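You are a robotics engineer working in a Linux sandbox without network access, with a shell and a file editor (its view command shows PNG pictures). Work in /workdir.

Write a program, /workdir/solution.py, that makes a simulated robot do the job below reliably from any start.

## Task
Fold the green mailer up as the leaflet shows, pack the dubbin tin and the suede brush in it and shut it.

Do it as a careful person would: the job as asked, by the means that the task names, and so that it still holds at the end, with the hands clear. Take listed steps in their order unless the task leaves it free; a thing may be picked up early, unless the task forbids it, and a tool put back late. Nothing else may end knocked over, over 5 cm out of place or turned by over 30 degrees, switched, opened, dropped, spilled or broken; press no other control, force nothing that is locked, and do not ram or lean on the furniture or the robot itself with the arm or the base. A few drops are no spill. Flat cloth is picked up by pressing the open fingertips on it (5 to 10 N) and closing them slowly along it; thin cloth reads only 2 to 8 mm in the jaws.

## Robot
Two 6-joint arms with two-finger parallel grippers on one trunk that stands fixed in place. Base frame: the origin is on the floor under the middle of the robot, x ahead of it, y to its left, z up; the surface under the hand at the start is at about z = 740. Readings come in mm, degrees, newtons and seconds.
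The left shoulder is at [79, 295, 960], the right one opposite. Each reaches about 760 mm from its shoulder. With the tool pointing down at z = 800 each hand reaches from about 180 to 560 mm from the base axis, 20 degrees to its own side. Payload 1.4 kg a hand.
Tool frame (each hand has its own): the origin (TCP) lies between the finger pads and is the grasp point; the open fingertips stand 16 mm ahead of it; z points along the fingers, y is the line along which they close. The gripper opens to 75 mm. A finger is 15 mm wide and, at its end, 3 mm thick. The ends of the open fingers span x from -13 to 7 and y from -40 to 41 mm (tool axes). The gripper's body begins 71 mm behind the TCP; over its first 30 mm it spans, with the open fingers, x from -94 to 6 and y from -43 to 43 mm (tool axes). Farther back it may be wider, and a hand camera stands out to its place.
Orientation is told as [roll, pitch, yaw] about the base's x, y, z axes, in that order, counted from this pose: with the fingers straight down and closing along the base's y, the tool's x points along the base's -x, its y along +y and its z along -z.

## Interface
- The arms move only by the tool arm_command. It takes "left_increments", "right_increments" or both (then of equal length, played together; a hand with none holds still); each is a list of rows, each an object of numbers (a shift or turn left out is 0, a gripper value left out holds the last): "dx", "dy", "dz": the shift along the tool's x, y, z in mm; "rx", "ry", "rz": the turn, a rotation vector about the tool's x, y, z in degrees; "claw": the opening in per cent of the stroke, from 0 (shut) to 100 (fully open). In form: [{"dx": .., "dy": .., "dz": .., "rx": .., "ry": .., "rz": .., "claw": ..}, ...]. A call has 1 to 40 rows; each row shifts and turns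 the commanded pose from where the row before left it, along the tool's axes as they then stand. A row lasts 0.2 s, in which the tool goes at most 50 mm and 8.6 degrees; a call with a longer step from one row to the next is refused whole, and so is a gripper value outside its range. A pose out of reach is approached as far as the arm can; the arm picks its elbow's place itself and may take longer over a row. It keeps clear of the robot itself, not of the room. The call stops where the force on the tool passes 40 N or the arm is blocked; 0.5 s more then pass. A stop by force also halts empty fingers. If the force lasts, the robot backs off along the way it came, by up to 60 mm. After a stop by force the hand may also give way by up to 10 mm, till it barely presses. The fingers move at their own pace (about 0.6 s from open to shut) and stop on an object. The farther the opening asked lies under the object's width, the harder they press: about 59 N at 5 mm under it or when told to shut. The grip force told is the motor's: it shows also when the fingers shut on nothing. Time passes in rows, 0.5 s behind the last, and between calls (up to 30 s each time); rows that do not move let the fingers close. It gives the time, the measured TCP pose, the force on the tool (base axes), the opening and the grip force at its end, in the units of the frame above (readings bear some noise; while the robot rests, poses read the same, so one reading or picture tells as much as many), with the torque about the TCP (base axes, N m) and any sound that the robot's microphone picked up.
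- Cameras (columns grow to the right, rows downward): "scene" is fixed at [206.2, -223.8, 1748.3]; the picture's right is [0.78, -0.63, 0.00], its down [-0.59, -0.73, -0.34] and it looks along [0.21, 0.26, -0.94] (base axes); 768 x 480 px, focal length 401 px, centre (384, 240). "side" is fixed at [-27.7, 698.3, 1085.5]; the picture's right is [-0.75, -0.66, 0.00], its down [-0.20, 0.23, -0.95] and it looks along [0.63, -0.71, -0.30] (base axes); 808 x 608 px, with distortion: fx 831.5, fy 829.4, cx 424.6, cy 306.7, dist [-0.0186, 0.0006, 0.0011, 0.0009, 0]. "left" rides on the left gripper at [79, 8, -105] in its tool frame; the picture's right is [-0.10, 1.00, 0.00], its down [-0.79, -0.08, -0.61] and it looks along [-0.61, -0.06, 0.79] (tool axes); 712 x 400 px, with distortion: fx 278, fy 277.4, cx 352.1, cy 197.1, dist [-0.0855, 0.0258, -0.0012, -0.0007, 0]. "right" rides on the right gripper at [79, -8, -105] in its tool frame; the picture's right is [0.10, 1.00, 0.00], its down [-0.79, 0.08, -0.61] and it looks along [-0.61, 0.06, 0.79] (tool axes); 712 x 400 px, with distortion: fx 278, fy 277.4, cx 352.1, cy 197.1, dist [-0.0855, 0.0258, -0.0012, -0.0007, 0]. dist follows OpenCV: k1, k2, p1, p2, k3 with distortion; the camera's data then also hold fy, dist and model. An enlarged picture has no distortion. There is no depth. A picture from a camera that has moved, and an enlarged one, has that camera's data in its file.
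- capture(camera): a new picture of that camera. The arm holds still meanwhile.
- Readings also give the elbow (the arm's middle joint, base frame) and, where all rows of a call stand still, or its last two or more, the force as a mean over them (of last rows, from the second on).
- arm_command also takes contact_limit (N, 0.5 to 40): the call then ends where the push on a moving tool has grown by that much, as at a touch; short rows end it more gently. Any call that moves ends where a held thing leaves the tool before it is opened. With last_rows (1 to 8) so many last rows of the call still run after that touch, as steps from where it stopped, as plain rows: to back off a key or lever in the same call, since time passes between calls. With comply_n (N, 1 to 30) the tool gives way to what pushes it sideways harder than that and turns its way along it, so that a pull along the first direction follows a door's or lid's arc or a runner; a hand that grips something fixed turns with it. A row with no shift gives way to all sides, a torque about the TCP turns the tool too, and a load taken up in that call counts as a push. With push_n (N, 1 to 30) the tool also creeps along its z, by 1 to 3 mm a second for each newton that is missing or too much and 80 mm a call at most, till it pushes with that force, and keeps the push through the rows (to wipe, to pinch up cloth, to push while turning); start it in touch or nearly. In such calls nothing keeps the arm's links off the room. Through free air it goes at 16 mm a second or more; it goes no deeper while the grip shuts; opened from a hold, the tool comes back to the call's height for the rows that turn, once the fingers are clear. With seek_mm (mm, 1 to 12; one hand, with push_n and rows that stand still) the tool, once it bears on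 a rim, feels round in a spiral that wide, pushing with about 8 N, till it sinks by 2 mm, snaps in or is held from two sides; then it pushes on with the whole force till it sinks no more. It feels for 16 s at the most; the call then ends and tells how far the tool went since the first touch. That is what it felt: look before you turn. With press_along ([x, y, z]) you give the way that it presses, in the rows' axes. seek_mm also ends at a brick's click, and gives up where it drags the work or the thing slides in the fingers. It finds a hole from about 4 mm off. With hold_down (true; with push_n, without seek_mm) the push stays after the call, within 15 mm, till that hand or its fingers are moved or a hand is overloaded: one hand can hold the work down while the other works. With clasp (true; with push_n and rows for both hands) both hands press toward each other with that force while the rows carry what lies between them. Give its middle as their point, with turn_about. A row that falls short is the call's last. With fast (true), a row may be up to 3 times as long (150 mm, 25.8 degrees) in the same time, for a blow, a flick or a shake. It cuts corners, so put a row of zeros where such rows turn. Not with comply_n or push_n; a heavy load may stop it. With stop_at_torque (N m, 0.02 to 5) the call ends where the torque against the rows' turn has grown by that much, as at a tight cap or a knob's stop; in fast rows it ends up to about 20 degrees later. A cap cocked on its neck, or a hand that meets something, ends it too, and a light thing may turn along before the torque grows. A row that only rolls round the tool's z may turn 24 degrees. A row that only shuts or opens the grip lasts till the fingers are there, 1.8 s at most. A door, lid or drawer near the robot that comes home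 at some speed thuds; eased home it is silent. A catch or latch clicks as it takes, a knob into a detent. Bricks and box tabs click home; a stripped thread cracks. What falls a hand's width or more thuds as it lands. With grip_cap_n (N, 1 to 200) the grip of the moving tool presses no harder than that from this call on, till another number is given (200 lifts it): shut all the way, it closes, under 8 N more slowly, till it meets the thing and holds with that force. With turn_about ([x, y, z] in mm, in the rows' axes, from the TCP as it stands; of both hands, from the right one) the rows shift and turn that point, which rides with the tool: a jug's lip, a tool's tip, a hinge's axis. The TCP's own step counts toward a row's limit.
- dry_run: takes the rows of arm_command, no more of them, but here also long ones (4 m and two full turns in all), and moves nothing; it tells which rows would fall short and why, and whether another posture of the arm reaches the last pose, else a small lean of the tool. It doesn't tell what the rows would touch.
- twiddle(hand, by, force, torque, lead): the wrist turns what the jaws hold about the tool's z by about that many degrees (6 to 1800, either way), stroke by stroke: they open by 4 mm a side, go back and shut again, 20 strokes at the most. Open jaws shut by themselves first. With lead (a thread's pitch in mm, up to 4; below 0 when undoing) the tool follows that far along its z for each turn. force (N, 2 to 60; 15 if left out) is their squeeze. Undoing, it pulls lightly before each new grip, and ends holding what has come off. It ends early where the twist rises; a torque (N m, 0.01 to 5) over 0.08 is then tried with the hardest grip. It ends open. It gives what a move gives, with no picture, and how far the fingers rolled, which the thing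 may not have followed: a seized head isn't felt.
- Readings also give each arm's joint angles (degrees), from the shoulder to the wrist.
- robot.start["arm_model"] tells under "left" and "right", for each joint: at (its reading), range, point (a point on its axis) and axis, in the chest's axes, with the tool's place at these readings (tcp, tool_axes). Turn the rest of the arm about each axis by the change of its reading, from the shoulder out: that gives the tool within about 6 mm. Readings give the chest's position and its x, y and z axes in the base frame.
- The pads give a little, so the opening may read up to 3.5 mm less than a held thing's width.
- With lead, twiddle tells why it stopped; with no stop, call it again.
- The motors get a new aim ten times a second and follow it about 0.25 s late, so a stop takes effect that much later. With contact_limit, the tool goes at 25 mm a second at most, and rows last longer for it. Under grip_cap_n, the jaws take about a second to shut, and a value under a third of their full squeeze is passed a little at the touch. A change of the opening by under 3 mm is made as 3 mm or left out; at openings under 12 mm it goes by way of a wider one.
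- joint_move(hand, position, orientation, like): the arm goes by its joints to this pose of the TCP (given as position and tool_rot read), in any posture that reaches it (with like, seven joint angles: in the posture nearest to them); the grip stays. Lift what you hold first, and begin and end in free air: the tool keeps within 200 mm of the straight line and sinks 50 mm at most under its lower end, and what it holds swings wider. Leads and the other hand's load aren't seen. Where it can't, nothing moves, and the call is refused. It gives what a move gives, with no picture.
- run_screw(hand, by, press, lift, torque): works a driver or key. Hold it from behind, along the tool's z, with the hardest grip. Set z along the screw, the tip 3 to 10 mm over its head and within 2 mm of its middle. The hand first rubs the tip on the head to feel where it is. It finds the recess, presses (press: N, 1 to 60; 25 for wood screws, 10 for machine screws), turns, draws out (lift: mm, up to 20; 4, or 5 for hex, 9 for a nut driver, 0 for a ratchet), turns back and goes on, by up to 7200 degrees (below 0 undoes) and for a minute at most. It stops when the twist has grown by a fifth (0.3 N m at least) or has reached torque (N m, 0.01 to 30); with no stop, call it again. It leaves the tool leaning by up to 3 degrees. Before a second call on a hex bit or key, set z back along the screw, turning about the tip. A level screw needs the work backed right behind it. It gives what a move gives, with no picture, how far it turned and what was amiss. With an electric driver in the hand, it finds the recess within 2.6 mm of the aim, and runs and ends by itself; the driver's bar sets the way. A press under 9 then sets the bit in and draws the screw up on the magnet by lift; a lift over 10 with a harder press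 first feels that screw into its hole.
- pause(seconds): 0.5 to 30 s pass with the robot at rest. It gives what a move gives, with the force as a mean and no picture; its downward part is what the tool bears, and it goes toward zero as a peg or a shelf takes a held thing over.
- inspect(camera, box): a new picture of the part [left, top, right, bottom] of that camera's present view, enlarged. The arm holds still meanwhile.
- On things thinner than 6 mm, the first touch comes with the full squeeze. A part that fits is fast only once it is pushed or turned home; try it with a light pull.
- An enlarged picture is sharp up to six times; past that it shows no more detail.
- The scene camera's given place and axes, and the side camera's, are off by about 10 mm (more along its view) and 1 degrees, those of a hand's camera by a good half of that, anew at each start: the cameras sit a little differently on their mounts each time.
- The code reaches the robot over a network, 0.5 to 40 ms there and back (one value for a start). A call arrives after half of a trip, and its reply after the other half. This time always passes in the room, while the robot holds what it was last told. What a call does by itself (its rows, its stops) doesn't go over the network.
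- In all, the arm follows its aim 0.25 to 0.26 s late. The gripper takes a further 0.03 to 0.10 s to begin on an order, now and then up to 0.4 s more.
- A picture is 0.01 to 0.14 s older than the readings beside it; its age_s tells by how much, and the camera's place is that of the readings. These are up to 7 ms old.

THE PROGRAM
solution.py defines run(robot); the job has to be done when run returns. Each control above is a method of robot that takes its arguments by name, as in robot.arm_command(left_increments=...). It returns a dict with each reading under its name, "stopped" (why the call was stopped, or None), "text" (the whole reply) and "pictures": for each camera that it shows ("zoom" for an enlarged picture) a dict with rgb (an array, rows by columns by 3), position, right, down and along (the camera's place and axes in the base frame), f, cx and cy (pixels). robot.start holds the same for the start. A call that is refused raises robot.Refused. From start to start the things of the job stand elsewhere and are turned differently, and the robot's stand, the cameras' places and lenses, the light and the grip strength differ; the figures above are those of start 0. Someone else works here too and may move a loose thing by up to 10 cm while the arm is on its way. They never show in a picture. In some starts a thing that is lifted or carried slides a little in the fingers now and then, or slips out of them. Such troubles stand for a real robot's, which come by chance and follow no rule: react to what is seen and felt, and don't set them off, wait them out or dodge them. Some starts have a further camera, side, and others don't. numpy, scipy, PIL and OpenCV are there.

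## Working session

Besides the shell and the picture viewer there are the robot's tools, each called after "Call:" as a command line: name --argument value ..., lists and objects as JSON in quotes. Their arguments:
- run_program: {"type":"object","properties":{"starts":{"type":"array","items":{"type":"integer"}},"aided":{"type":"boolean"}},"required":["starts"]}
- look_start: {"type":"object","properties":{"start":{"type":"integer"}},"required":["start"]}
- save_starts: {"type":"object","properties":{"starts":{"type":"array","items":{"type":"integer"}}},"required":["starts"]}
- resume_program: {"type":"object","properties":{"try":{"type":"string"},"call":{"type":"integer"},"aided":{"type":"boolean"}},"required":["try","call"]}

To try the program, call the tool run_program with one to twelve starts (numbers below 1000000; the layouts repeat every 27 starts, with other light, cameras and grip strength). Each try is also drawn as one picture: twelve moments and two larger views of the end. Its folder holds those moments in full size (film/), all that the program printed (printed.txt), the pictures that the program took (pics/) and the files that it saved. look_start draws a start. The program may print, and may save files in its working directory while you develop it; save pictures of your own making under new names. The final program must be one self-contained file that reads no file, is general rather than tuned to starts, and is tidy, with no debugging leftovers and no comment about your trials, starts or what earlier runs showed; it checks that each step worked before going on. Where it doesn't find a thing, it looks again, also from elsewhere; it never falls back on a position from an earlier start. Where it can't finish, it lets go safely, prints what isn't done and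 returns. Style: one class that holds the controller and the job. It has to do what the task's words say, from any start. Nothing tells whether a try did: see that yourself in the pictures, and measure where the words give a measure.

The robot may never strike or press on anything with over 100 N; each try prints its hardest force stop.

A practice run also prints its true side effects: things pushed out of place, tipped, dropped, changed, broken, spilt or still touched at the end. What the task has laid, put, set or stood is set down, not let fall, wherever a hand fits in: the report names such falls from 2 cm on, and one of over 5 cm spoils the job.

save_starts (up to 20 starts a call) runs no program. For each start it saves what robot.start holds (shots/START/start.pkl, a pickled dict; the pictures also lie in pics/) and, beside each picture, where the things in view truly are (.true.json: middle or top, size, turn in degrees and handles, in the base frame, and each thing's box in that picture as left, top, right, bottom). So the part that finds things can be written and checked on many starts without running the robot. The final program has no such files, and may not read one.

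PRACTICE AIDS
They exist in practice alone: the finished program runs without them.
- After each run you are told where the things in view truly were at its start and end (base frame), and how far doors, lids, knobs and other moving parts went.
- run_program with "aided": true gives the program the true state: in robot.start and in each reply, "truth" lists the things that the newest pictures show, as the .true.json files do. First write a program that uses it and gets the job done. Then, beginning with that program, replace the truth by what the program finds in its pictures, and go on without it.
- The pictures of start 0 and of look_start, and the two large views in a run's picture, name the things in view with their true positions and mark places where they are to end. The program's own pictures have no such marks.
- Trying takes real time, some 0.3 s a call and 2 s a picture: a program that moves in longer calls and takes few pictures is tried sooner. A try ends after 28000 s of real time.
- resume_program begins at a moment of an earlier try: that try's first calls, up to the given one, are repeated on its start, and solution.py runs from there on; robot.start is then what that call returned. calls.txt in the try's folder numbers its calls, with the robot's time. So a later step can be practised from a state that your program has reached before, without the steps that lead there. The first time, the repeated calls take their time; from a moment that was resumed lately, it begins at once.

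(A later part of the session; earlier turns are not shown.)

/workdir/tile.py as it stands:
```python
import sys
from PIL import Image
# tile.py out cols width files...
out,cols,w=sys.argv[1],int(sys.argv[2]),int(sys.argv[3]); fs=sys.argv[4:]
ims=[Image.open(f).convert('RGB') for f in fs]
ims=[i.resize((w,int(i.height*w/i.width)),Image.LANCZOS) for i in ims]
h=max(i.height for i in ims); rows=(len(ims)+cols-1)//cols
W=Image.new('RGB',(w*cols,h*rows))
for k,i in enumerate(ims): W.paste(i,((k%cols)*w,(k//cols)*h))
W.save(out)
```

```bash
cd /workdir && grep BEARINGS runs/092_start*/log.txt | cut -c1-130; sh lg.sh 092_start45 9 11 | grep 'fit\|^#' | cut -c1-190; cat src/e_survey.py
```

```text
runs/092_start10/log.txt:BEARINGS edge 244.0 end 388.0 hub [420. -16.] desk [445. -16.] berth [420   0   0] mount [ 6.4 -0.1 -7.3]
runs/092_start13/log.txt:BEARINGS edge 292.0 end 500.0 hub [420.  50.] desk [445.  50.] berth [420   0   0] mount [4.9 2.4 4.4] [-
runs/092_start33/log.txt:BEARINGS edge 200.0 end 384.0 hub [420. -16.] desk [445. -16.] berth [420   0   0] mount [ 1.4 -7.6 -6.7]
runs/092_start37/log.txt:BEARINGS edge 172.0 end 388.0 hub [272. -16.] desk [445. -16.] berth [272.   0.   0.] mount [ 7.3 -3.3 -3
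runs/092_start38/log.txt:BEARINGS edge 292.0 end 440.0 hub [420.  38.] desk [445.  38.] berth [420.  41. 180.] mount [ 8.4 -1.   1
runs/092_start39/log.txt:BEARINGS edge 248.0 end 432.0 hub [420.  32.] desk [445.  32.] berth [420   0   0] mount [ 3.6  0.1 -2.3]
runs/092_start43/log.txt:BEARINGS edge 248.0 end 388.0 hub [420. -14.] desk [445. -14.] berth [420   0 180] mount [ 3.1 -1.5  2.2]
runs/092_start44/log.txt:BEARINGS edge 336.0 end 440.0 hub [436.  36.] desk [445.  36.] berth [436.   0.   0.] mount [ 3.   0.3 -3
runs/092_start45/log.txt:BEARINGS edge 220.0 end 380.0 hub [320. -18.] desk [445. -18.] berth [344.   0. 180.] mount [-0.3 -2.3  1
runs/092_start49/log.txt:BEARINGS edge 248.0 end 292.0 hub [420. -50.] desk [445. -50.] berth [420   0   0] mount [10.8 -2.6 -4.8]
runs/092_start52/log.txt:BEARINGS edge 240.0 end 396.0 hub [420. -10.] desk [445. -10.] berth [420   0   0] mount [-5.  -2.5 10. ]
runs/092_start53/log.txt:BEARINGS edge 244.0 end 488.0 hub [420.  50.] desk [445.  50.] berth [420   0   0] mount [-2.8 -3.  -1. ]
#9 t494.3 [F=84 B=81 tk=-6 lfe=-12 rfe=-12 M=347,10,-174] -> turn the box to face the robot
  fit38 right q0.91/90 dM(-1 0 -0.5) [-0.7  0.7 -0.1  0.4  0.9  1. ] OFF rfe:-5/-12 ro:30/0  0.1s
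 fit39 scene q0.65/172 dM(-3 -1 -0.5)  OFF ro:29/0  1.2s
 fit40 scene q0.67/167 dM(-2 -1 -0.4)  OFF rbe:-8/0 ro:34/0 THOROUGH ro,tk,ri,rt,lid 0.8s
#10 t525.8 [F=84 B=81 lid=3 tk=-3 lfe=-12 rfe=-12 M=458,-17,-90] -> fold the left ears in
  fit41 right q0.85/91 dM(-1 0 -0.1) [-0.3  0.5  0.   0.3  0.2  1. ] OFF rbe:-8/0 ro:33/0  0.1s
  fit42 left q0.85/153 dM(-0 1 -0.0) [-1.2  0.3 -0.  -1.   2.4  3. ] OFF ro:34/0  0.4s
 fit43 scene q0.65/192 dM(-1 -0 -0.0)  OFF rbe:-8/0 ro:32/0  2.4s
 fit44 scene q0.66/194 dM(-1 -0 -0.0)  OFF rbe:-9/0 ro:32/0 rsum:13/0 THOROUGH ro,rw,tk,ri,rt,lid 0.8s
#11 t588.6 [F=78 B=73 lid=3 tk=-3 lfe=91 lbe=83 rfe=-12 M=457,-17,-90] -> square the walls for the right side
  fit45 left q0.71/138 dM(0 0 -0.1) [-1.4  0.1  0.4 -1.5  2.5  2.8] OFF ro:29/0 rsum:17/0  0.4s
  fit46 right q0.74/143 dM(-0 0 0.1) [-0.7  0.9 -0.6  0.9  0.8  0.9] OFF ro:30/0 rsum:17/0  0.3s
 fit47 scene q0.51/213 dM(-1 0 0.1)  OFF F:78/87 B:75/81 ro:30/0 rsum:17/0  1.6s
 fit48 scene q0.66/216 dM(-1 -0 0.1)  OFF ro:30/0 rsum:16/0 THOROUGH F,B,lbe,rbe,rfe,lid,lfe 5.8s

    # ------------------------------------------------------------ keeping track

    def angle(self, name, side=None):
        return self.state[CREASES[crease(name, side)]]

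    def ajar(self):
        """How far the lid stands open."""
        return 180 - self.angle("back") - self.angle("lid")

    def disturb(self, *names, side=None):
        """Note that these creases are about to be bent."""
        self.unsure |= {crease(name, side) for name in names} - self.locked
        self.bent |= self.unsure

    def expect(self, angles, side=None):
        """Note where these creases should have come to rest, for the next survey to start from."""
        for name, angle in angles.items():
            self.state[CREASES[crease(name, side)]] = angle

    def lock(self, angles, side=None):
        """Note that the tabs now hold these creases at these angles."""
        self.expect(angles, side)
        self.locked |= {crease(name, side) for name in angles}
        self.bent, self.last_bent = self.bent - self.locked, self.last_bent - self.locked
        slots = [CREASES[name] for name in self.locked]
        self.spread[slots] = self.spread[:, slots] = 0
        self.doubt(slots, 0.3)

    def in_room(self, points, pose=None):
        pose = self.state if pose is None else pose
        return np.asarray(points, float) @ spin(pose[2]).T + (*pose[:2], BENCH)

    def in_mailer(self, pose):
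        return spin(-self.state[2]) @ (pose - self.state[POSE])

    def clear_hands(self):
        for side in sorted(self.busy, key=lambda side: -self.reading(side)[0][2]):
            self.retire(side)

    def survey(self):
        """Find the mailer's place and folds in the scene camera."""
        self.clear_hands()
        self.last_bent = set(self.unsure or self.last_bent)
        self.doubt(POSE, (10, 10, 5))
        self.doubt([CREASES[name] for name in self.bent], 2)
        for margin, search in ((60, (30, 20)), (130, (130, 60)), (300, (300, 180))):
            view = self.enlarge(self.in_room(self.place_samples(self.state)[0]), margin)
            for thorough in (False, True):
                self.doubt([CREASES[name] for name in self.unsure], 10)
                fit = self.fit_mailer(view, self.unsure, search, thorough) or 0
                self.unsure = self.misfits(view) if fit > GOOD_FIT else set(self.bent)
                if not self.unsure:
                    break
            if fit > GOOD_FIT:
                self.unsure = set()
                return
            self.doubt(POSE, (margin, margin, 30))
        raise LookupError("the mailer cannot be made out")

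    def glance(self, side):
        """Set this hand against the mailer from where it now is, and check that the mailer is as it was."""
        view, state, spread = self.capture(side), self.state.copy(), self.spread
        bent = self.unsure | self.last_bent
        for play, unsure, enough in ((1, (), GOOD_FIT), (1, bent, GOOD_FIT + 0.03), (3, bent, 0.8), (1, (), 0.45)):
            self.spread = spread.copy()
            self.doubt(POSE, (1.5, 1.5, 0.7))
            self.doubt([CREASES[name] for name in unsure], 8)
            self.doubt_hand(side, *view["carrier"], 0.25 * play, 0.7 * play)
            fit = self.fit_mailer(view, unsure, thorough=True, enough=enough)
            if fit is None or fit > enough:
                break
        self.use_frame(self.state, self.mirror)
        refolded = any(abs(self.angle(name) - state[CREASES[name]]) > 20 for name in unsure)
        if (refolded or fit is not None and fit <= enough) and self.tries[self.goal] < 3:
            raise RuntimeError("the mailer is not as it was")
        return view

    def review_lid(self):
        """Find the box again, and see from close by how far its lid stands open; from above, that hardly shows."""
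        self.clear_hands()
        self.doubt(POSE, (10, 10, 5))
        self.fit_mailer(self.enlarge(self.in_room(self.place_samples(self.state)[0]), 130), (), (110, 24), enough=0.4)
        self.use_frame(self.state)
        self.fly(1, [(0, -120, 180), (0, -90, 135)], tuck_hand(20), 0)
        view, self.last_bent = self.capture(1), {"lid", "tuck"}
        self.doubt(POSE, (2, 2, 1))
        self.doubt([CREASES[name] for name in self.last_bent], 10)
        self.doubt_hand(1, *view["carrier"], 0.25, 0.7)
        self.fit_mailer(view, self.last_bent, thorough=True, enough=0.45)
        self.clear_hands()

    def spot(self, name):
        """Find the tin or the brush: where it last was, else anywhere, else from other places of the arms."""
        if name in self.things:
            last = self.things[name]
            view = self.enlarge(np.array([(*last[:2], BENCH)]), 150)
            contrast, pose = self.find_thing(view, name, last, 90)
            if contrast > SIGHTED:
                self.things[name] = pose
                return
        for place in (None, (240, 480), (420, 170), (430, 430)):
            views = [self.scene] if place is None and name not in self.things else []
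            if place:
                for side in HANDS:
                    self.place_arm(side, np.array([place[0], -side * place[1], 215.0]))
                    self.busy.add(side)
                    views.append(self.capture(side))
            contrast, pose = max((self.find_thing(view, name, (500, 0), 400) for view in (*views, self.capture())),
                                 key=lambda match: match[0])
            if contrast > SIGHTED:
                self.things[name] = pose
                return
        raise LookupError(f"the {name} cannot be found")

    def check_packed(self, name):
        """Look where a thing has come to lie; in the box, it is done with."""
        self.spot(name)
        if (abs(self.in_mailer(self.things[name])[:2]) < (82, 52)).all():
            del self.things[name]

    def get_bearings(self):
        """Find the blank, tie all three cameras to it, and map the bench."""
        self.scene = self.prepare(self.robot.start["pictures"]["scene"])
        views = [self.scene]
        for side in HANDS:
            self.jaws(side, 75)
            self.place_arm(side, np.array([310.0, -400.0 * side, 215.0]))
        views.append(self.capture())
        if not any((self.fit_mailer(view, search=(300, 180)) or 0) > GOOD_FIT for view in views[::-1]):
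            raise LookupError("the mailer cannot be found")
        self.survey()
        for side in HANDS:
            for back in (50, 110, 0):
                centre = self.in_room(BLANK_CENTRE)
                place = (np.clip(centre[0] - back, 290, 430), -side * np.clip(70 - side * centre[1], 10, 250), 150)
                self.use_frame((0, 0, 0))
                self.fly(side, place, lean(0, 0, 180))
                view = self.capture(side)
                if self.calibrate_mount(side, view) and (self.fit_mailer(view) or 0) > GOOD_FIT:
                    break
                self.survey()
            self.retire(side)
            views += [view, self.capture(side)]
        self.survey()
        for name in THINGS:
            self.spot(name)
        self.map_bench(views)

    def map_bench(self, views):
        """The bench's edges, the room on it, and the places where the mailer is worked on."""
        for view in views:
            self.note_bench(view)
        bare = cv2.morphologyEx(self.bare.astype(np.uint8), cv2.MORPH_OPEN, np.ones((5, 5), np.uint8))
        xs, ys = self.cells[..., 0], self.cells[..., 1]
        movable = np.zeros_like(bare)
        solids = [self.in_room(np.c_[outline, outline[:, 0] * 0]) for *_, outline in PANELS.values()]
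        solids += [self.in_room(np.c_[THINGS[name][0], THINGS[name][0][:, 0] * 0], pose)
                   for name, pose in self.things.items()]
        for solid in solids:
            cv2.fillConvexPoly(movable, np.round((solid[:, :2] - ROOM[0]) / CELL).astype(np.int32)[:, ::-1], 1)
        top, step = (bare | movable).astype(float), np.repeat([1, -1], 8)
        self.edge = xs[np.convolve(top[:90, abs(ys[0]) < 280].mean(1), step, "same").argmax(), 0]
        near = (xs[:, 0] > self.edge) & (xs[:, 0] < self.edge + 260)
        self.end = ys[0, np.where(ys[0] > 200, np.convolve(top[near].mean(0), step, "same"), 0).argmin()]
        free = bare | cv2.dilate(movable, np.ones((11, 11), np.uint8)) | (xs < self.edge + 16) | (ys > self.end - 16)
        free = cv2.morphologyEx(free, cv2.MORPH_CLOSE, np.ones((9, 9), np.uint8))
        self.room = cv2.distanceTransform(free, cv2.DIST_L2, 5) * CELL
        blocked = free == 0
        back = xs[blocked & (abs(ys) < 150)].min(initial=900)
        x = min(max(420, self.edge + 100), max(back - BLANK_RADIUS - 20, self.edge + 100))
        right = ys[blocked & (abs(xs - x) < 110) & (ys < -100)].max(initial=-600)
        self.hub = np.array([x, np.clip((self.end + right) / 2, -50, 50)])
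        self.desk = np.array([445.0, self.hub[1]])
        x = max(x, min(410, back - 200))
        places = {1: (x, max(0, right + 405), 180), -1: (x, min(0, self.end - 280), 0)}
        self.lead = min(HANDS, key=lambda side: abs(wrap(places[side][2] - self.state[2]))
                        + 20 * side + 999 * (abs(places[side][1]) > 115))
        self.berth = np.array(places[self.lead])

    def clearance(self, points):
        """How far these points lie from what must stay where it is."""
        return self.pick(self.room, ((points[..., :2] - ROOM[0]) / CELL)[..., ::-1].reshape(-1, 1, 2)).reshape(
            points.shape[:-1])

    def from_brink(self, points):
        return np.minimum(points[..., 0] - self.edge, self.end - points[..., 1])

    def twist(self, side, points, rotations):
        """How far the hand's camera is turned from facing the shoulder."""
        home, camera = self.shoulder(side)[:2] - points[..., :2], rotations[..., 0]
        return abs(wrap(np.degrees(np.arctan2(home[..., 1], home[..., 0]) - np.arctan2(camera[..., 1], camera[..., 0]))))

    def can_work(self, side, points, rotations, stretch=0):
        """Whether the hand can be at these points of the bench without meeting the shoulder or the trunk."""
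        tips = np.concatenate([points[..., :2], points[..., :1] * 0 + BENCH + 10], -1)
        clear = (tips + rotations @ (100, 0, -150))[..., 0] > self.chest[0] + 170
        clear &= (self.posture(side, tips, rotations)[0] > REACH[0] + 23) & (self.twist(side, tips, rotations) < 95)
        return clear & (self.overreach(side, tips, rotations) < stretch)
```

```bash
cd /workdir && grep -n 'fit3[0-8]\|^#[6-9] ' runs/092_start45/log.txt | cut -c1-190; cat src/d_vision.py
```

```text
182:#6 t332.6 [F=87 B=31 lid=25 tk=-3 lfe=-12 rfe=-12 M=352,7,-179] -> raise the back wall
215: fit30 scene q0.74/108 dM(-1 1 -0.7)  OFF rfe:0/-12 ro:25/0 lfe:5/-12  3.5s
216: fit31 scene q0.75/107 dM(-1 1 -0.8)  OFF rfe:0/-12 ro:27/0 lfe:5/-12 THOROUGH rfe,F 1.4s
217:#7 t392.6 [F=85 B=70 tk=-4 lfe=-12 rfe=-12 M=347,70,-174] -> slide the blank back between the hands
219:  fit32 left q0.84/102 dM(0 1 -0.6) [-1.4  0.2  0.1 -1.5  2.3  3.1] OFF rfe:1/-12 ro:27/0 lfe:5/-12  0.4s
228: fit33 scene q0.39/133 dM(-5 5 -0.6)  OFF B:70/52 rfe:1/-12 ro:27/0 lfe:5/-12  0.4s
229: fit34 scene q0.70/119 dM(-1 1 -0.6)  OFF rfe:1/-12 ro:28/0 lfe:-4/-12 THOROUGH F,B,lbe,rbe,rfe,lid,lfe 5.4s
230:#8 t428.5 [F=85 B=52 lid=-2 tk=-4 lfe=-12 rfe=-12 M=349,-5,-174] -> raise the back wall
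232:  fit35 left q0.73/112 dM(-1 -0 -0.7) [-1.2  0.2  0.1 -1.4  2.2  3.2] OFF rfe:1/-12 ro:28/0  0.3s
258: fit36 scene q0.73/107 dM(-0 1 -0.5)  OFF rfe:-3/-12 ro:28/0  2.3s
259: fit37 scene q0.76/109 dM(-0 1 -0.5)  OFF ro:30/0 THOROUGH rt,ri,ro 0.3s
266:#9 t494.3 [F=84 B=81 tk=-6 lfe=-12 rfe=-12 M=347,10,-174] -> turn the box to face the robot
270:  fit38 right q0.91/90 dM(-1 0 -0.5) [-0.7  0.7 -0.1  0.4  0.9  1. ] OFF rfe:-5/-12 ro:30/0  0.1s
    # ------------------------------------------------------------ pictures

    def prepare(self, picture, side=0):
        """A picture without distortion, with its colour maps and the camera's place on its carrier."""
        f, cx, cy = picture["f"], picture["cx"], picture["cy"]
        rgb = np.ascontiguousarray(picture["rgb"])
        if picture.get("dist") is not None:
            lens = np.array([[f, 0, cx], [0, picture["fy"], cy], [0, 0, 1]])
            rgb = cv2.undistort(rgb, lens, np.array(picture["dist"]), None,
                                np.array([[f, 0, cx], [0, f, cy], [0, 0, 1]]))
        colour = cv2.GaussianBlur(rgb.astype(np.float32), (0, 0), 0.8)
        red, green, blue = colour.transpose(2, 0, 1)
        total, chroma = red + green + blue + 30, colour.max(2) - colour.min(2)
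        grey = chroma < 0.2 * colour.max(2) + 3
        arm = cv2.morphologyEx(grey.astype(np.uint8), cv2.MORPH_OPEN, np.ones((7, 7), np.uint8))
        view = {"side": side, "f": f, "centre": np.array([cx, cy]), "colour": colour, "chroma": chroma,
                "green": np.clip(((green - np.maximum(red, blue)) / total - 0.045) / 0.05, -1, 1),
                "clear": 1 - cv2.dilate(arm, np.ones((5, 5), np.uint8)).astype(np.float32),
                "yellow": (green - blue) / total, "hue": (red - green) / (abs(red - blue) + 10)}
        eye = np.array(picture["position"], float)
        axes = Rotation.from_matrix(np.stack([picture[key] for key in ("right", "down", "along")], 1)).as_matrix()
        if not side:
            return {**view, "carrier": (eye, np.eye(3)), "eye": np.zeros(3), "axes": axes}
        position, rotation = self.reading(side)
        view.update(carrier=(position + rotation @ TIP, rotation), axes=rotation.T @ axes,
                    eye=rotation.T @ (eye - position) - TIP + self.mount[side])
        inner = self.opening(side) / 2 - 2
        finger = np.array([(x, inner + y, z) for z, xs, thick in FINGER for x in xs for y in (0, thick + 4)])
        for part in (finger, finger * (1, -1, 1), np.array(PALM)):
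            hull = cv2.convexHull(self.project(view, view["eye"], view["axes"], part).astype(np.int32))
            cv2.fillConvexPoly(view["clear"], hull, 0)
        return view

    def capture(self, side=0):
        camera = HANDS.get(side, "scene")
        if side:
            self.wait(0.5)
        return self.prepare(self.robot.capture(camera=camera)["pictures"][camera], side)

    def enlarge(self, points, margin):
        """An enlarged scene picture round these points of the room."""
        eye, axes = self.camera(self.scene, self.state)
        pixels = self.project(self.scene, eye, axes, points)
        margin *= self.scene["f"] / (eye[2] - BENCH)
        size = np.array(self.scene["green"].shape[::-1])
        low, high = np.clip(pixels.min(0) - margin, 0, size - 40), np.clip(pixels.max(0) + margin, 40, size)
        reply = self.robot.inspect(camera="scene", box=[int(value) for value in (*low, *high)])
        return self.prepare(reply["pictures"]["zoom"])

    def camera(self, view, state):
        """Where the camera of this view is in the room."""
        side, (position, rotation), error = view["side"], view["carrier"], state[CAMERAS[view["side"]]]
        if side:
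            position, rotation = self.turn_joints(side, position, rotation, state[JOINTS[side]])
        true = rotation @ turn(error[:3])
        return position + rotation @ error[3:] + true @ view["eye"], true @ view["axes"]

    def camera_at_mailer(self, view, state):
        eye, axes = self.camera(view, state)
        back = spin(-state[2])
        return back @ (eye - (*state[:2], BENCH)), back @ axes

    @staticmethod
    def project(view, eye, axes, points):
        local = (points - eye) @ axes
        return view["centre"] + view["f"] * local[..., :2] / np.maximum(local[..., 2:], 1)

    @staticmethod
    def rays(view, axes, pixels):
        flat = (pixels - view["centre"]) / view["f"]
        return flat @ axes[:, :2].T + axes[:, 2]

    @staticmethod
    def pick(image, pixels):
        """The image's values at these pixels, 0 outside it."""
        if not pixels.size:
            return np.zeros(pixels.shape[:-1])
        grid = np.clip(pixels, -9, 9999).astype(np.float32).reshape(len(pixels), -1, 2)
        return cv2.remap(image, grid, None, cv2.INTER_LINEAR).reshape(pixels.shape[:-1])

    def top_view(self, view, image, low, high, cell, height=0):
        """The image laid onto a level plane, as a grid indexed by x and y from the corner low."""
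        xs, ys = np.meshgrid(*(np.arange(a, b, cell) for a, b in zip(low, high)), indexing="ij")
        points = np.stack([xs, ys, np.full(xs.shape, BENCH + height)], -1)
        return self.pick(image, self.project(view, *self.camera(view, self.state), points))

    def shadow(self, view, solids, centre, cell, height=0):
        """The convex solids as the camera sees them on a level plane, in a square grid round centre."""
        eye = self.camera(view, self.state)[0]
        outlines = [(eye + (solid - eye) * (BENCH + height - eye[2]) / (solid[:, 2:] - eye[2]))[:, :2] - centre
                    for solid in solids]
        half = int((max(abs(outline).max() for outline in outlines) + 14) / cell)
        mask = np.zeros((2 * half + 1, 2 * half + 1), np.uint8)
        for outline in outlines:
            corners = np.round((outline[:, ::-1] / cell + half) * 16).astype(np.int32)
            cv2.fillConvexPoly(mask, cv2.convexHull(corners), 1, shift=4)
        return mask

    @staticmethod
    def best_match(grid, mask, rim):
        """Contrast and cell of the place where the grid is highest on the mask and lowest round it."""
        ring = cv2.dilate(mask, cv2.getStructuringElement(cv2.MORPH_ELLIPSE, (2 * rim + 1,) * 2)) - mask
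        kernel = (mask / mask.sum() - ring / ring.sum()).astype(np.float32)
        contrast = cv2.filter2D(grid, -1, kernel, borderType=cv2.BORDER_CONSTANT)
        return contrast.max(), np.array(np.unravel_index(contrast.argmax(), contrast.shape))

    def calibrate_mount(self, side, view):
        """Shift the hand's camera on its mount so that the open fingertips lie where it sees them."""
        rays = []
        for tip in FINGERTIPS:
            column, row = self.project(view, view["eye"], view["axes"], tip).astype(int) - (30, 32)
            window = view["chroma"][row:row + 70, column:column + 60]
            dull = (window < 0.55 * np.percentile(window[:8], 20)).astype(np.uint8)
            labels = cv2.connectedComponents(cv2.morphologyEx(dull, cv2.MORPH_OPEN, np.ones((2, 2), np.uint8)))[1]
            rows, columns = np.nonzero(labels == np.bincount(labels[-1], labels[-1] > 0).argmax())
            peak = np.array([column + columns[rows <= rows.min() + 2].mean(), row + rows.min()])
            rays.append(self.rays(view, view["axes"], peak))
        depths = np.linalg.lstsq(np.stack([rays[0], -rays[1]], 1), FINGERTIPS[0] - FINGERTIPS[1], rcond=None)[0]
        shift = FINGERTIPS.mean(0) - view["eye"] - depths @ rays / 2
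        if np.linalg.norm(shift) > 18:
            return False
        self.mount[side] = self.mount[side] + shift
        view["eye"] = view["eye"] + shift
        return True

    # ------------------------------------------------------------ finding the mailer

    def edge_profiles(self, view, pixels, ways, steps):
        """From -1 to 1: how clearly green ends at these steps along each pixel's way out."""
        spots = pixels[:, None] + ways[:, None] * steps[:, None]
        inside, outside = (self.pick(view["green"], spots + ways[:, None] * step) for step in (-1.5, 1.5))
        return (inside - outside) / 2 * self.pick(view["clear"], spots)

    def agreement(self, view, state, slack=1.5, panels=None):
        """How many of the expected edges the picture shows, and how many are expected."""
        _, pixels, ways = self.green_edges(view, state, panels)
        strengths = self.edge_profiles(view, pixels, ways, np.arange(-slack, slack + 0.1))
        return np.clip(strengths.max(1, initial=0) / 0.6, 0, 1).sum(), len(pixels)

    def merit(self, view, state, slack):
        """How well the picture bears a state out, by the edges and by the green within the silhouette."""
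        shown, expected = self.agreement(view, state, slack)
        pixels = self.project(view, *self.camera_at_mailer(view, state), self.place_samples(state)[0])
        silhouette = np.zeros(view["green"].shape, np.uint8)
        for index in range(len(PANELS)):
            outline = np.round(pixels[self.samples[:, 0] == index]).astype(np.int32)
            cv2.fillConvexPoly(silhouette, cv2.convexHull(outline), 1)
        return shown - 0.45 * expected + np.vdot(view["green"] * view["clear"], silhouette) / 70

    def align(self, view, state, reaches, panels=None):
        """Draw the model's edges onto the picture's: the new state, and what is then known of it."""
        creases = [] if panels else list(CREASES.values())
        slots = np.r_[POSE, JOINTS.get(view["side"], []), CAMERAS[view["side"]], creases].astype(int)
        prior = information = np.linalg.inv(self.spread)
        for reach in reaches:
            index, pixels, ways = self.green_edges(view, state, panels)
            if len(index) < 12:
                break
            steps = np.arange(-reach, reach + 0.1, 0.5)
            profiles = self.edge_profiles(view, pixels, ways, steps)
            best = (profiles * (1 - 0.4 * abs(steps) / reach)).argmax(1)
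            peaks = np.maximum(profiles, 0) ** 2 * (abs(steps - steps[best, None]) <= 2)
            gaps, found = peaks @ steps / (peaks.sum(1) + 1e-9), peaks.max(1) > 0.16
            points = self.place_samples(state)[0][index]
            slopes = np.zeros((len(index), len(state)))
            for slot in slots:
                nudged = state + 0.01 * np.eye(len(state))[slot]
                moved = self.place_samples(nudged)[0][index] if slot in CREASES.values() else points
                shifted = self.project(view, *self.camera_at_mailer(view, nudged), moved)
                slopes[:, slot] = ((shifted - pixels) * ways).sum(1) / 0.01
            change = np.zeros(len(state))
            for width in (reach / 2, reach / 4, reach / 6, reach / 8):
                weights = found / (1 + ((gaps - slopes @ change) / max(1, width)) ** 2) / max(1.5, reach / 3) ** 2
                information = prior + slopes.T @ (slopes * weights[:, None])
                change = np.linalg.solve(information, slopes.T @ (weights * gaps) - prior @ (state - self.state))
            state = state + change
        return state, information

    def search_mailer(self, view, reach, swing):
        """The state with the mailer put where its silhouette best matches the green in the view."""
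        low, high = self.state[:2] - reach - 260, self.state[:2] + reach + 260
        grid = self.top_view(view, view["green"] * view["clear"], low, high, CELL)
        points = self.place_samples(self.state)[0]
        matches = []
        for yaw in self.state[2] + np.arange(-swing, swing + 1, 4):
            placed = points @ spin(yaw).T + (*self.state[:2], BENCH)
            solids = [placed[self.samples[:, 0] == index] for index in range(len(PANELS))]
            contrast, cell = self.best_match(grid, self.shadow(view, solids, self.state[:2], CELL), 3)
            matches.append((contrast, *(low + cell * CELL), yaw))
        return np.r_[max(matches)[1:], self.state[3:]]

    def scan_creases(self, view, state, names, slack):
        """The state with these creases at the angles that the picture bears out best."""
        slots, trials = [CREASES[name] for name in names], []
        spans = [(*SPANS[name.split()[-1]], len(names) * (3 if name in LONG_ARMED else 5)) for name in names]
        for angles in (state[slots], *product(*(np.arange(*span) for span in spans))):
            trial = state.copy()
            trial[slots] = angles
            trials.append((self.merit(view, trial, slack) - abs(trial - self.state)[slots].sum() / 25, trial))
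        return max(trials, key=lambda trial: trial[0])[1]

    def misfits(self, view):
        """The creases of the panels whose edges the picture does not show where they are expected."""
        index, pixels, ways = self.green_edges(view, self.state)
        missing = self.edge_profiles(view, pixels, ways, np.arange(-2.5, 2.6)).max(1, initial=0) < 0.3
        names = set()
        for number, (name, (parent, *_)) in enumerate(PANELS.items()):
            own = missing[self.samples[index, 0] == number]
            if own.sum() >= max(6, len(own) / 2):
                names |= {name, parent, name.replace("inner", "outer")}
        return names & (set(CREASES) - self.locked)

    def fit_mailer(self, view, unsure=(), search=None, thorough=False, enough=GOOD_FIT):
        """Update the state from a picture, trying the unsure creases over their spans.

        Gives the share of the expected edges that were found, or None where too few are in view.
        """
        loose = set()
        for name, (parent, *_) in PANELS.items():
            if name in unsure or parent in loose:
                loose.add(name)
        firm = [name for name in PANELS if name not in loose]
        deviations = self.random.multivariate_normal(np.zeros(len(self.state)), self.spread, 6)
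        deviations[:, list(CREASES.values())] = 0
        starts = [self.search_mailer(view, *search)] if search else []
        best = None
        for start in (*starts, self.state, *(self.state + deviations)):
            state = self.align(view, start, (24, 16, 10, 6, 3), firm)[0]
            shown, expected = self.agreement(view, state, 2.5, firm)
            if best is None or shown - 0.45 * expected > best[0]:
                best = shown - 0.45 * expected, state
            if shown > 0.85 * expected > 25:
                break
        state = best[1]
        worked = self.bent.intersection(unsure)
        singles = [(name,) for name in CREASES if name in worked and not name.endswith("top")]
        pairs = [pair for pair in CHAINS if thorough and set(pair) <= worked]
        for slack, groups in ((4.5, pairs), (3.5, singles), (2.5, singles)):
            for names in groups:
                state = self.scan_creases(view, state, names, slack)
        state, information = self.align(view, state, (8, 5, 3, 3))
        shown, expected = self.agreement(view, state)
        if expected < 25:
            return None
        if shown > enough * expected:
            self.state, self.spread = state, np.linalg.inv(information)
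        return shown / expected

    def doubt(self, slots, amount):
        """Widen the uncertainty of these entries of the state."""
        slots = np.arange(len(self.state))[slots]
        self.spread[slots, slots] += np.square(amount)

    def doubt_hand(self, side, tip, rotation, angle, distance):
        """Widen the uncertainty of an arm's joints, by what turns and shifts its fingertips this much in this pose."""
        axes, pivots = self.joints(side, tip, rotation)
        effects = np.hstack([axes / angle, np.radians(np.cross(axes, tip - pivots)) / distance])
        self.spread[JOINTS[side], JOINTS[side]] += np.linalg.inv(effects @ effects.T)

    # ------------------------------------------------------------ finding the things and the free bench

    def colour_of(self, view, name):
        """From -1 to 1: how much each pixel looks like the tin, the brush or the bench."""
        yellow, hue = view["yellow"], view["hue"]
        wood = (yellow > 0.06) & (hue > 0.05) & (hue < 0.6)
        if wood.mean() > 0.15 or view["side"] not in self.wood:
            self.wood[view["side"]] = np.median(yellow[wood]), np.median(hue[wood])
        wood_yellow, wood_hue = self.wood[view["side"]]
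        dull = np.clip((0.55 * wood_yellow - yellow) / 0.02, -1, 1)
        if name == "tin":
            return np.where(dull > 0, dull * np.clip(0.4 - yellow / 0.06, 0.1, 1), dull).astype(np.float32)
        redder = np.clip(18 * (hue - wood_hue) / (1 - wood_hue) - 1.5, -1, 1)
        if name == "brush":
            beech = np.minimum(redder, (wood_hue + 0.3 - hue) / 0.04).clip(-1)
            return np.where(dull > 0, -0.3, beech).astype(np.float32)
        return np.minimum(np.minimum(-dull, -redder), (hue - wood_hue + 0.1) / 0.03).clip(-1).astype(np.float32)

    def find_thing(self, view, name, centre, reach, floor=0):
        """Contrast and pose of the best match for the tin or the brush within reach of centre."""
        image = self.colour_of(view, name)
        if name == "tin":
            return self.find_shape(view, image, *THINGS[name], [0], centre, reach, floor)
        return max((self.find_shape(view, image, *shape, range(0, 180, 9), centre, reach, floor)
                    for shape in (THINGS[name], TIPPED_BRUSH)), key=lambda match: match[0])

    def find_shape(self, view, image, outline, heights, yaws, centre, reach, floor):
        """Contrast and pose of the best match for an upright prism, first on a coarse grid and then on a fine one."""
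        height = floor + np.mean(heights)
        for cell in (3.0, 1.0):
            low = np.array(centre[:2]) - reach - 100
            grid = self.top_view(view, image, low, low + 2 * (reach + 100), cell, height)
            matches = []
            for yaw in yaws:
                solid = np.array([(*corner, floor + z) for corner in outline for z in heights]) @ spin(yaw).T
                mask = self.shadow(view, [solid + (*centre[:2], BENCH)], centre[:2], cell, height)
                contrast, place = self.best_match(grid, mask, round(7 / cell))
                matches.append((contrast, *(low + place * cell), yaw))
            contrast, *centre = max(matches)
            yaws, reach = centre[2] + np.arange(-8, 9, 2) if len(yaws) > 1 else yaws, 15
        return contrast, np.array(centre)

    def note_bench(self, view):
        """Add the bare wood that this view shows to the map of the bench."""
        wood = self.top_view(view, self.colour_of(view, "bench"), *ROOM, CELL) > 0
        eye = self.camera(view, self.state)[0]
        self.bare |= wood & (np.linalg.norm(self.cells - eye[:2], axis=-1) < 1.3 * (eye[2] - BENCH))
```

```bash
cd /workdir && ls runs/092_start37/pics | head -12; python3 tile.py v/a.jpg 4 400 runs/092_start37/room.png runs/092_start10/room.png runs/092_start45/room.png runs/092_start33/room.png runs/092_start37/pics/00[0-9]_scene.png runs/092_start45/pics/00[0-9]_scene.png
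```

```text
000_left.json
000_left.png
000_right.json
000_right.png
000_scene.json
000_scene.png
000_side.json
000_side.png
005_scene.json
005_scene.png
006_zoom.json
006_zoom.png
```

View /workdir/v/a.jpg

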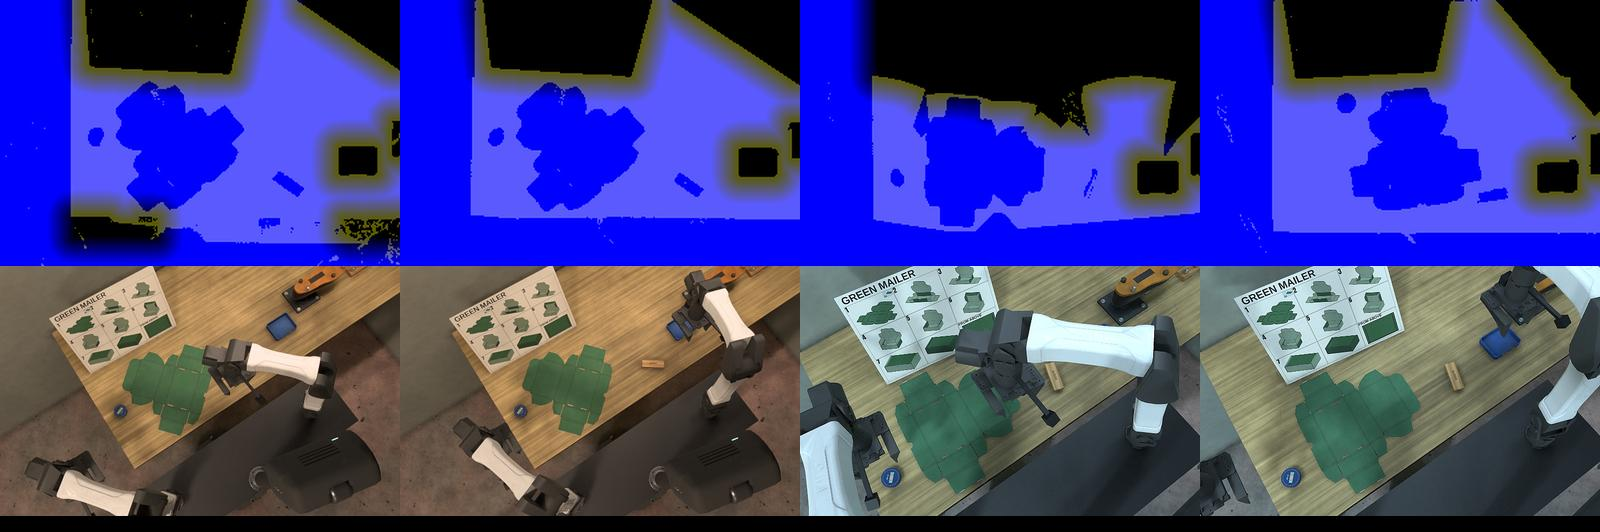

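```bash
cd /workdir && python3 tile.py v/b.jpg 3 520 runs/092_start45/o27.jpg runs/092_start45/o28.jpg runs/092_start45/o30.jpg runs/092_start45/o38.jpg runs/092_start45/o40.jpg runs/092_start45/o41.jpg; sed -n 150,216p runs/092_start45/log.txt | grep 'fit' | cut -c1-150
```

```text
  fit24 right q0.94/44 dM(-0 2 -1.2) [-0.8  0.7 -0.4  0.9  0.9  0.6] OFF ro:10/1 rsum:22/0  0.1s
 fit25 scene q0.73/90 dM(0 2 -1.2)  OFF F:84/87 lid:28/25 rfe:0/-12 ro:19/0 lfe:0/-12  2.2s
 fit26 scene q0.82/79 dM(-0 2 -1.1)  OFF F:83/87 rfe:0/-12 ro:22/0 lfe:0/-12 THOROUGH B,tk,lid,rbe 3.2s
  fit27 left q0.89/139 dM(-1 0 -0.7) [-1.2  0.   0.5 -1.7  2.4  3. ] OFF rfe:0/-12 ro:23/0 lfe:-4/-12  0.1s
 fit28 scene q0.31/165 dM(4 -63 -5.7)  OFF B:86/70 rfe:0/-12 ro:23/0 lfe:-4/-12  2.4s
 fit29 scene q0.39/165 dM(4 -63 -5.7)  OFF B:86/70 rfe:0/-12 ro:23/0 lfe:-4/-12 THOROUGH F,B,lbe,rbe,rfe,lid,lfe 5.8s
 fit30 scene q0.74/108 dM(-1 1 -0.7)  OFF rfe:0/-12 ro:25/0 lfe:5/-12  3.5s
 fit31 scene q0.75/107 dM(-1 1 -0.8)  OFF rfe:0/-12 ro:27/0 lfe:5/-12 THOROUGH rfe,F 1.4s
```

View /workdir/v/b.jpg

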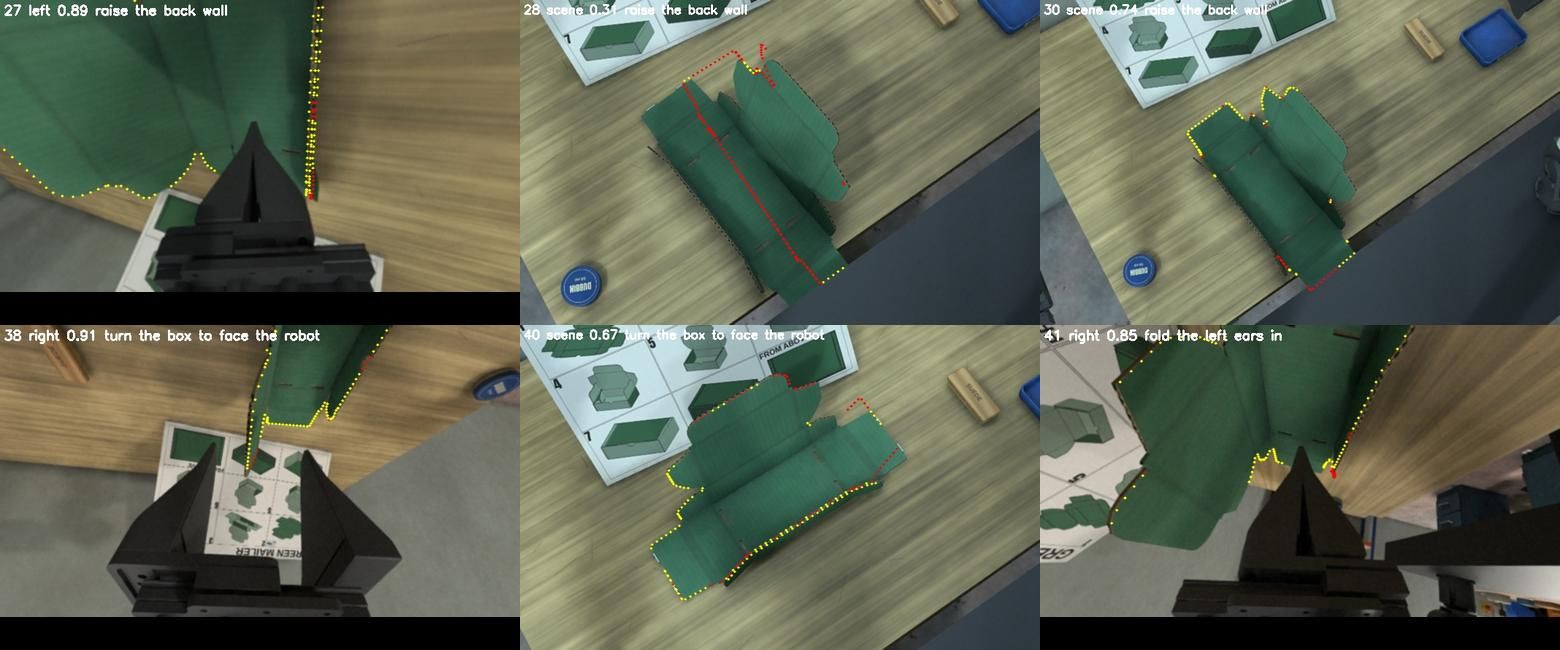

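Call:
save_starts --starts '[40,41,42,43,44,45,46,47,48,49,50,51,52,53,54,55,56,57,58,59]'

```text
shots/40: start.pkl, pics/000_scene.true.json, pics/000_right.true.json, pics/000_left.true.json, pics/000_side.true.json
shots/41: start.pkl, pics/000_scene.true.json, pics/000_right.true.json, pics/000_left.true.json, pics/000_side.true.json
shots/42: start.pkl, pics/000_scene.true.json, pics/000_right.true.json, pics/000_left.true.json, pics/000_side.true.json
shots/43: start.pkl, pics/000_scene.true.json, pics/000_right.true.json, pics/000_left.true.json, pics/000_side.true.json
shots/44: start.pkl, pics/000_scene.true.json, pics/000_right.true.json, pics/000_left.true.json, pics/000_side.true.json
shots/45: start.pkl, pics/000_scene.true.json, pics/000_right.true.json, pics/000_left.true.json, pics/000_side.true.json
shots/46: start.pkl, pics/000_scene.true.json, pics/000_right.true.json, pics/000_left.true.json, pics/000_side.true.json
shots/47: start.pkl, pics/000_scene.true.json, pics/000_right.true.json, pics/000_left.true.json, pics/000_side.true.json
shots/48: start.pkl, pics/000_scene.true.json, pics/000_right.true.json, pics/000_left.true.json, pics/000_side.true.json
shots/49: start.pkl, pics/000_scene.true.json, pics/000_right.true.json, pics/000_left.true.json, pics/000_side.true.json
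shots/50: start.pkl, pics/000_scene.true.json, pics/000_right.true.json, pics/000_left.true.json, pics/000_side.true.json
shots/51: start.pkl, pics/000_scene.true.json, pics/000_right.true.json, pics/000_left.true.json, pics/000_side.true.json
shots/52: start.pkl, pics/000_scene.true.json, pics/000_right.true.json, pics/000_left.true.json, pics/000_side.true.json
shots/53: start.pkl, pics/000_scene.true.json, pics/000_right.true.json, pics/000_left.true.json, pics/000_side.true.json
shots/54: start.pkl, pics/000_scene.true.json, pics/000_right.true.json, pics/000_left.true.json, pics/000_side.true.json
shots/55: start.pkl, pics/000_scene.true.json, pics/000_right.true.json, pics/000_left.true.json, pics/000_side.true.json
shots/56: start.pkl, pics/000_scene.true.json, pics/000_right.true.json, pics/000_left.true.json, pics/000_side.true.json
shots/57: start.pkl, pics/000_scene.true.json, pics/000_right.true.json, pics/000_left.true.json, pics/000_side.true.json
shots/58: start.pkl, pics/000_scene.true.json, pics/000_right.true.json, pics/000_left.true.json, pics/000_side.true.json
shots/59: start.pkl, pics/000_scene.true.json, pics/000_right.true.json, pics/000_left.true.json, pics/000_side.true.json
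```

Call:
save_starts --starts '[60,61,62,63,64,65,66,67,68,69,70,71,72,73,74,75,76,77,78,79]'

```text
shots/60: start.pkl, pics/000_scene.true.json, pics/000_right.true.json, pics/000_left.true.json, pics/000_side.true.json
shots/61: start.pkl, pics/000_scene.true.json, pics/000_right.true.json, pics/000_left.true.json, pics/000_side.true.json
shots/62: start.pkl, pics/000_scene.true.json, pics/000_right.true.json, pics/000_left.true.json, pics/000_side.true.json
shots/63: start.pkl, pics/000_scene.true.json, pics/000_right.true.json, pics/000_left.true.json, pics/000_side.true.json
shots/64: start.pkl, pics/000_scene.true.json, pics/000_right.true.json, pics/000_left.true.json, pics/000_side.true.json
shots/65: start.pkl, pics/000_scene.true.json, pics/000_right.true.json, pics/000_left.true.json, pics/000_side.true.json
shots/66: start.pkl, pics/000_scene.true.json, pics/000_right.true.json, pics/000_left.true.json, pics/000_side.true.json
shots/67: start.pkl, pics/000_scene.true.json, pics/000_right.true.json, pics/000_left.true.json, pics/000_side.true.json
shots/68: start.pkl, pics/000_scene.true.json, pics/000_right.true.json, pics/000_left.true.json, pics/000_side.true.json
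shots/69: start.pkl, pics/000_scene.true.json, pics/000_right.true.json, pics/000_left.true.json, pics/000_side.true.json
shots/70: start.pkl, pics/000_scene.true.json, pics/000_right.true.json, pics/000_left.true.json, pics/000_side.true.json
shots/71: start.pkl, pics/000_scene.true.json, pics/000_right.true.json, pics/000_left.true.json, pics/000_side.true.json
shots/72: start.pkl, pics/000_scene.true.json, pics/000_right.true.json, pics/000_left.true.json, pics/000_side.true.json
shots/73: start.pkl, pics/000_scene.true.json, pics/000_right.true.json, pics/000_left.true.json, pics/000_side.true.json
shots/74: start.pkl, pics/000_scene.true.json, pics/000_right.true.json, pics/000_left.true.json, pics/000_side.true.json
shots/75: start.pkl, pics/000_scene.true.json, pics/000_right.true.json, pics/000_left.true.json, pics/000_side.true.json
shots/76: start.pkl, pics/000_scene.true.json, pics/000_right.true.json, pics/000_left.true.json, pics/000_side.true.json
shots/77: start.pkl, pics/000_scene.true.json, pics/000_right.true.json, pics/000_left.true.json, pics/000_side.true.json
shots/78: start.pkl, pics/000_scene.true.json, pics/000_right.true.json, pics/000_left.true.json, pics/000_side.true.json
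shots/79: start.pkl, pics/000_scene.true.json, pics/000_right.true.json, pics/000_left.true.json, pics/000_side.true.json
```

```bash
cd /workdir && cat bc.py; ls shots/45 shots/45/pics; cat src/c_model.py
```

```text
from refit import *
import json,os
for d in sorted(glob.glob('shots/*'),key=lambda s:int(s.split('/')[1])):
    st=pickle.load(open(d+'/start.pkl','rb'))
    class R: start=st
    m=S.MailerPacker(R); v=m.prepare(st['pictures']['scene']); T={t['name']:t for t in (lambda j:j if isinstance(j,list) else j.get('things',j))(json.load(open(glob.glob(d+'/pics/*scene.true.json')[0])))}
    c,p=m.find_thing(v,'brush',(500,0),400); t=T.get('suede brush')
    print(d[6:],'%.2f h%.2f'%(c,m.wood[0][1]),'%.0f'%np.linalg.norm(p[:2]-t['centre'][:2]) if t else '-',end=' | ',flush=True)
shots/45:
pics
start.pkl

shots/45/pics:
000_left.json
000_left.png
000_left.true.json
000_right.json
000_right.png
000_right.true.json
000_scene.json
000_scene.png
000_scene.true.json
000_side.json
000_side.png
000_side.true.json
    # ------------------------------------------------------------ the mailer's shape

    def build_model(self):
        """Bounding planes of every panel, and sample points along the edges of both its faces."""
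        planes, samples = [], []
        outlines = [outline.astype(np.float32) for *_, outline in PANELS.values()]
        for index, outline in enumerate(outlines):
            planes += [(index, 0, 0, 1, CARD, True), (index, 0, 0, -1, 0, True)]
            for a, b in zip(outline, np.roll(outline, -1, 0)):
                along = unit(b - a)
                out = np.array([along[1], -along[0]])
                beyond = tuple(map(float, (a + b) / 2 + out))
                crease = any(cv2.pointPolygonTest(other, beyond, False) > 0 for other in outlines)
                grown = out * CARD / 2 * crease
                planes.append((index, *out, 0, out @ (a + grown), crease))
                count = max(1, round(np.linalg.norm(b - a) / 8))
                for share in (np.arange(count) + 0.5) / count:
                    samples += [(index, *(a + (b - a) * share + grown), z, *along, 0) for z in (0, CARD)]
        self.planes, self.samples = np.array(planes), np.array(samples)

    @staticmethod
    def panel_frames(state):
        """Turn and shift of every panel from the flat blank, given the creases' angles."""
        frames = {"base": (np.eye(3), np.zeros(3))}
        bends = turn([np.append(PANELS[name][2], 0) * state[slot] for name, slot in CREASES.items()])
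        for name, bend in zip(CREASES, bends):
            rotation, shift = frames[PANELS[name][0]]
            pivot = np.append(PANELS[name][1], CARD / 2)
            frames[name] = (rotation @ bend, rotation @ (pivot - bend @ pivot) + shift)
        return frames

    def place_samples(self, state):
        """Points and directions of the edge samples, and the panels' planes, in the mailer's frame."""
        rotations, shifts = map(np.array, zip(*self.panel_frames(state).values()))
        own, of_plane = self.samples[:, 0].astype(int), self.planes[:, 0].astype(int)
        points = np.einsum("nij,nj->ni", rotations[own], self.samples[:, 1:4]) + shifts[own]
        tangents = np.einsum("nij,nj->ni", rotations[own], self.samples[:, 4:])
        normals = np.einsum("nij,nj->ni", rotations[of_plane], self.planes[:, 1:4])
        return points, tangents, normals, self.planes[:, 4] + (normals * shifts[of_plane]).sum(1)

    def cast(self, eye, rays, normals, offsets):
        """For each ray: the panel that it meets first (or -1), and whether the spot is green."""
        slope = normals.astype(np.float32) @ rays.T.astype(np.float32) + np.float32(1e-9)
        depth = (offsets - normals @ eye).astype(np.float32)[:, None] / slope
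        firsts = np.searchsorted(self.planes[:, 0], np.arange(len(PANELS)))
        entering = np.where(slope < 0, depth, np.float32(0))
        enter = np.maximum.reduceat(entering, firsts)
        leave = np.minimum.reduceat(np.where(slope > 0, depth, np.float32(np.inf)), firsts)
        enter[enter >= leave] = np.inf
        panel, nearest = enter.argmin(0), enter.min(0)
        green = (entering[self.planes[:, 5] > 0] == nearest).any(0)
        return np.where(np.isfinite(nearest), panel, -1), green

    def green_edges(self, view, state, panels=None):
        """Samples where the picture should pass from green to something else: index, pixel, way out."""
        eye, axes = self.camera_at_mailer(view, state)
        points, tangents, normals, offsets = self.place_samples(state)
        pixels = self.project(view, eye, axes, points)
        along = self.project(view, eye, axes, points + tangents) - pixels
        across = along[:, ::-1] * (1, -1) / (np.linalg.norm(along, axis=1)[:, None] + 1e-9)
        usable = (self.pick(view["clear"], pixels) > 0.5) & ((points - eye) @ axes[:, 2] > 30)
        if panels is not None:
            usable &= np.isin(self.samples[:, 0], [list(PANELS).index(name) for name in panels])
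        index = np.flatnonzero(usable)
        probes = np.vstack([pixels[index] + across[index] * step for step in (-0.8, 0.8)])
        panel, green = self.cast(eye, self.rays(view, axes, probes), normals, offsets)
        panel, green = panel.reshape(2, -1), green.reshape(2, -1)
        keep = (green[0] != green[1]) & (panel == self.samples[index, 0]).any(0)
        index, open_side = index[keep], (panel[:, keep] < 0).any(0)
        ways = across[index] * np.where(green[0, keep], 1, -1)[:, None]
        beyond = self.cast(eye, self.rays(view, axes, pixels[index] + 4 * ways), normals, offsets)[1]
        wide = ~(open_side & beyond)
        return index[wide], pixels[index[wide]], ways[wide]
```

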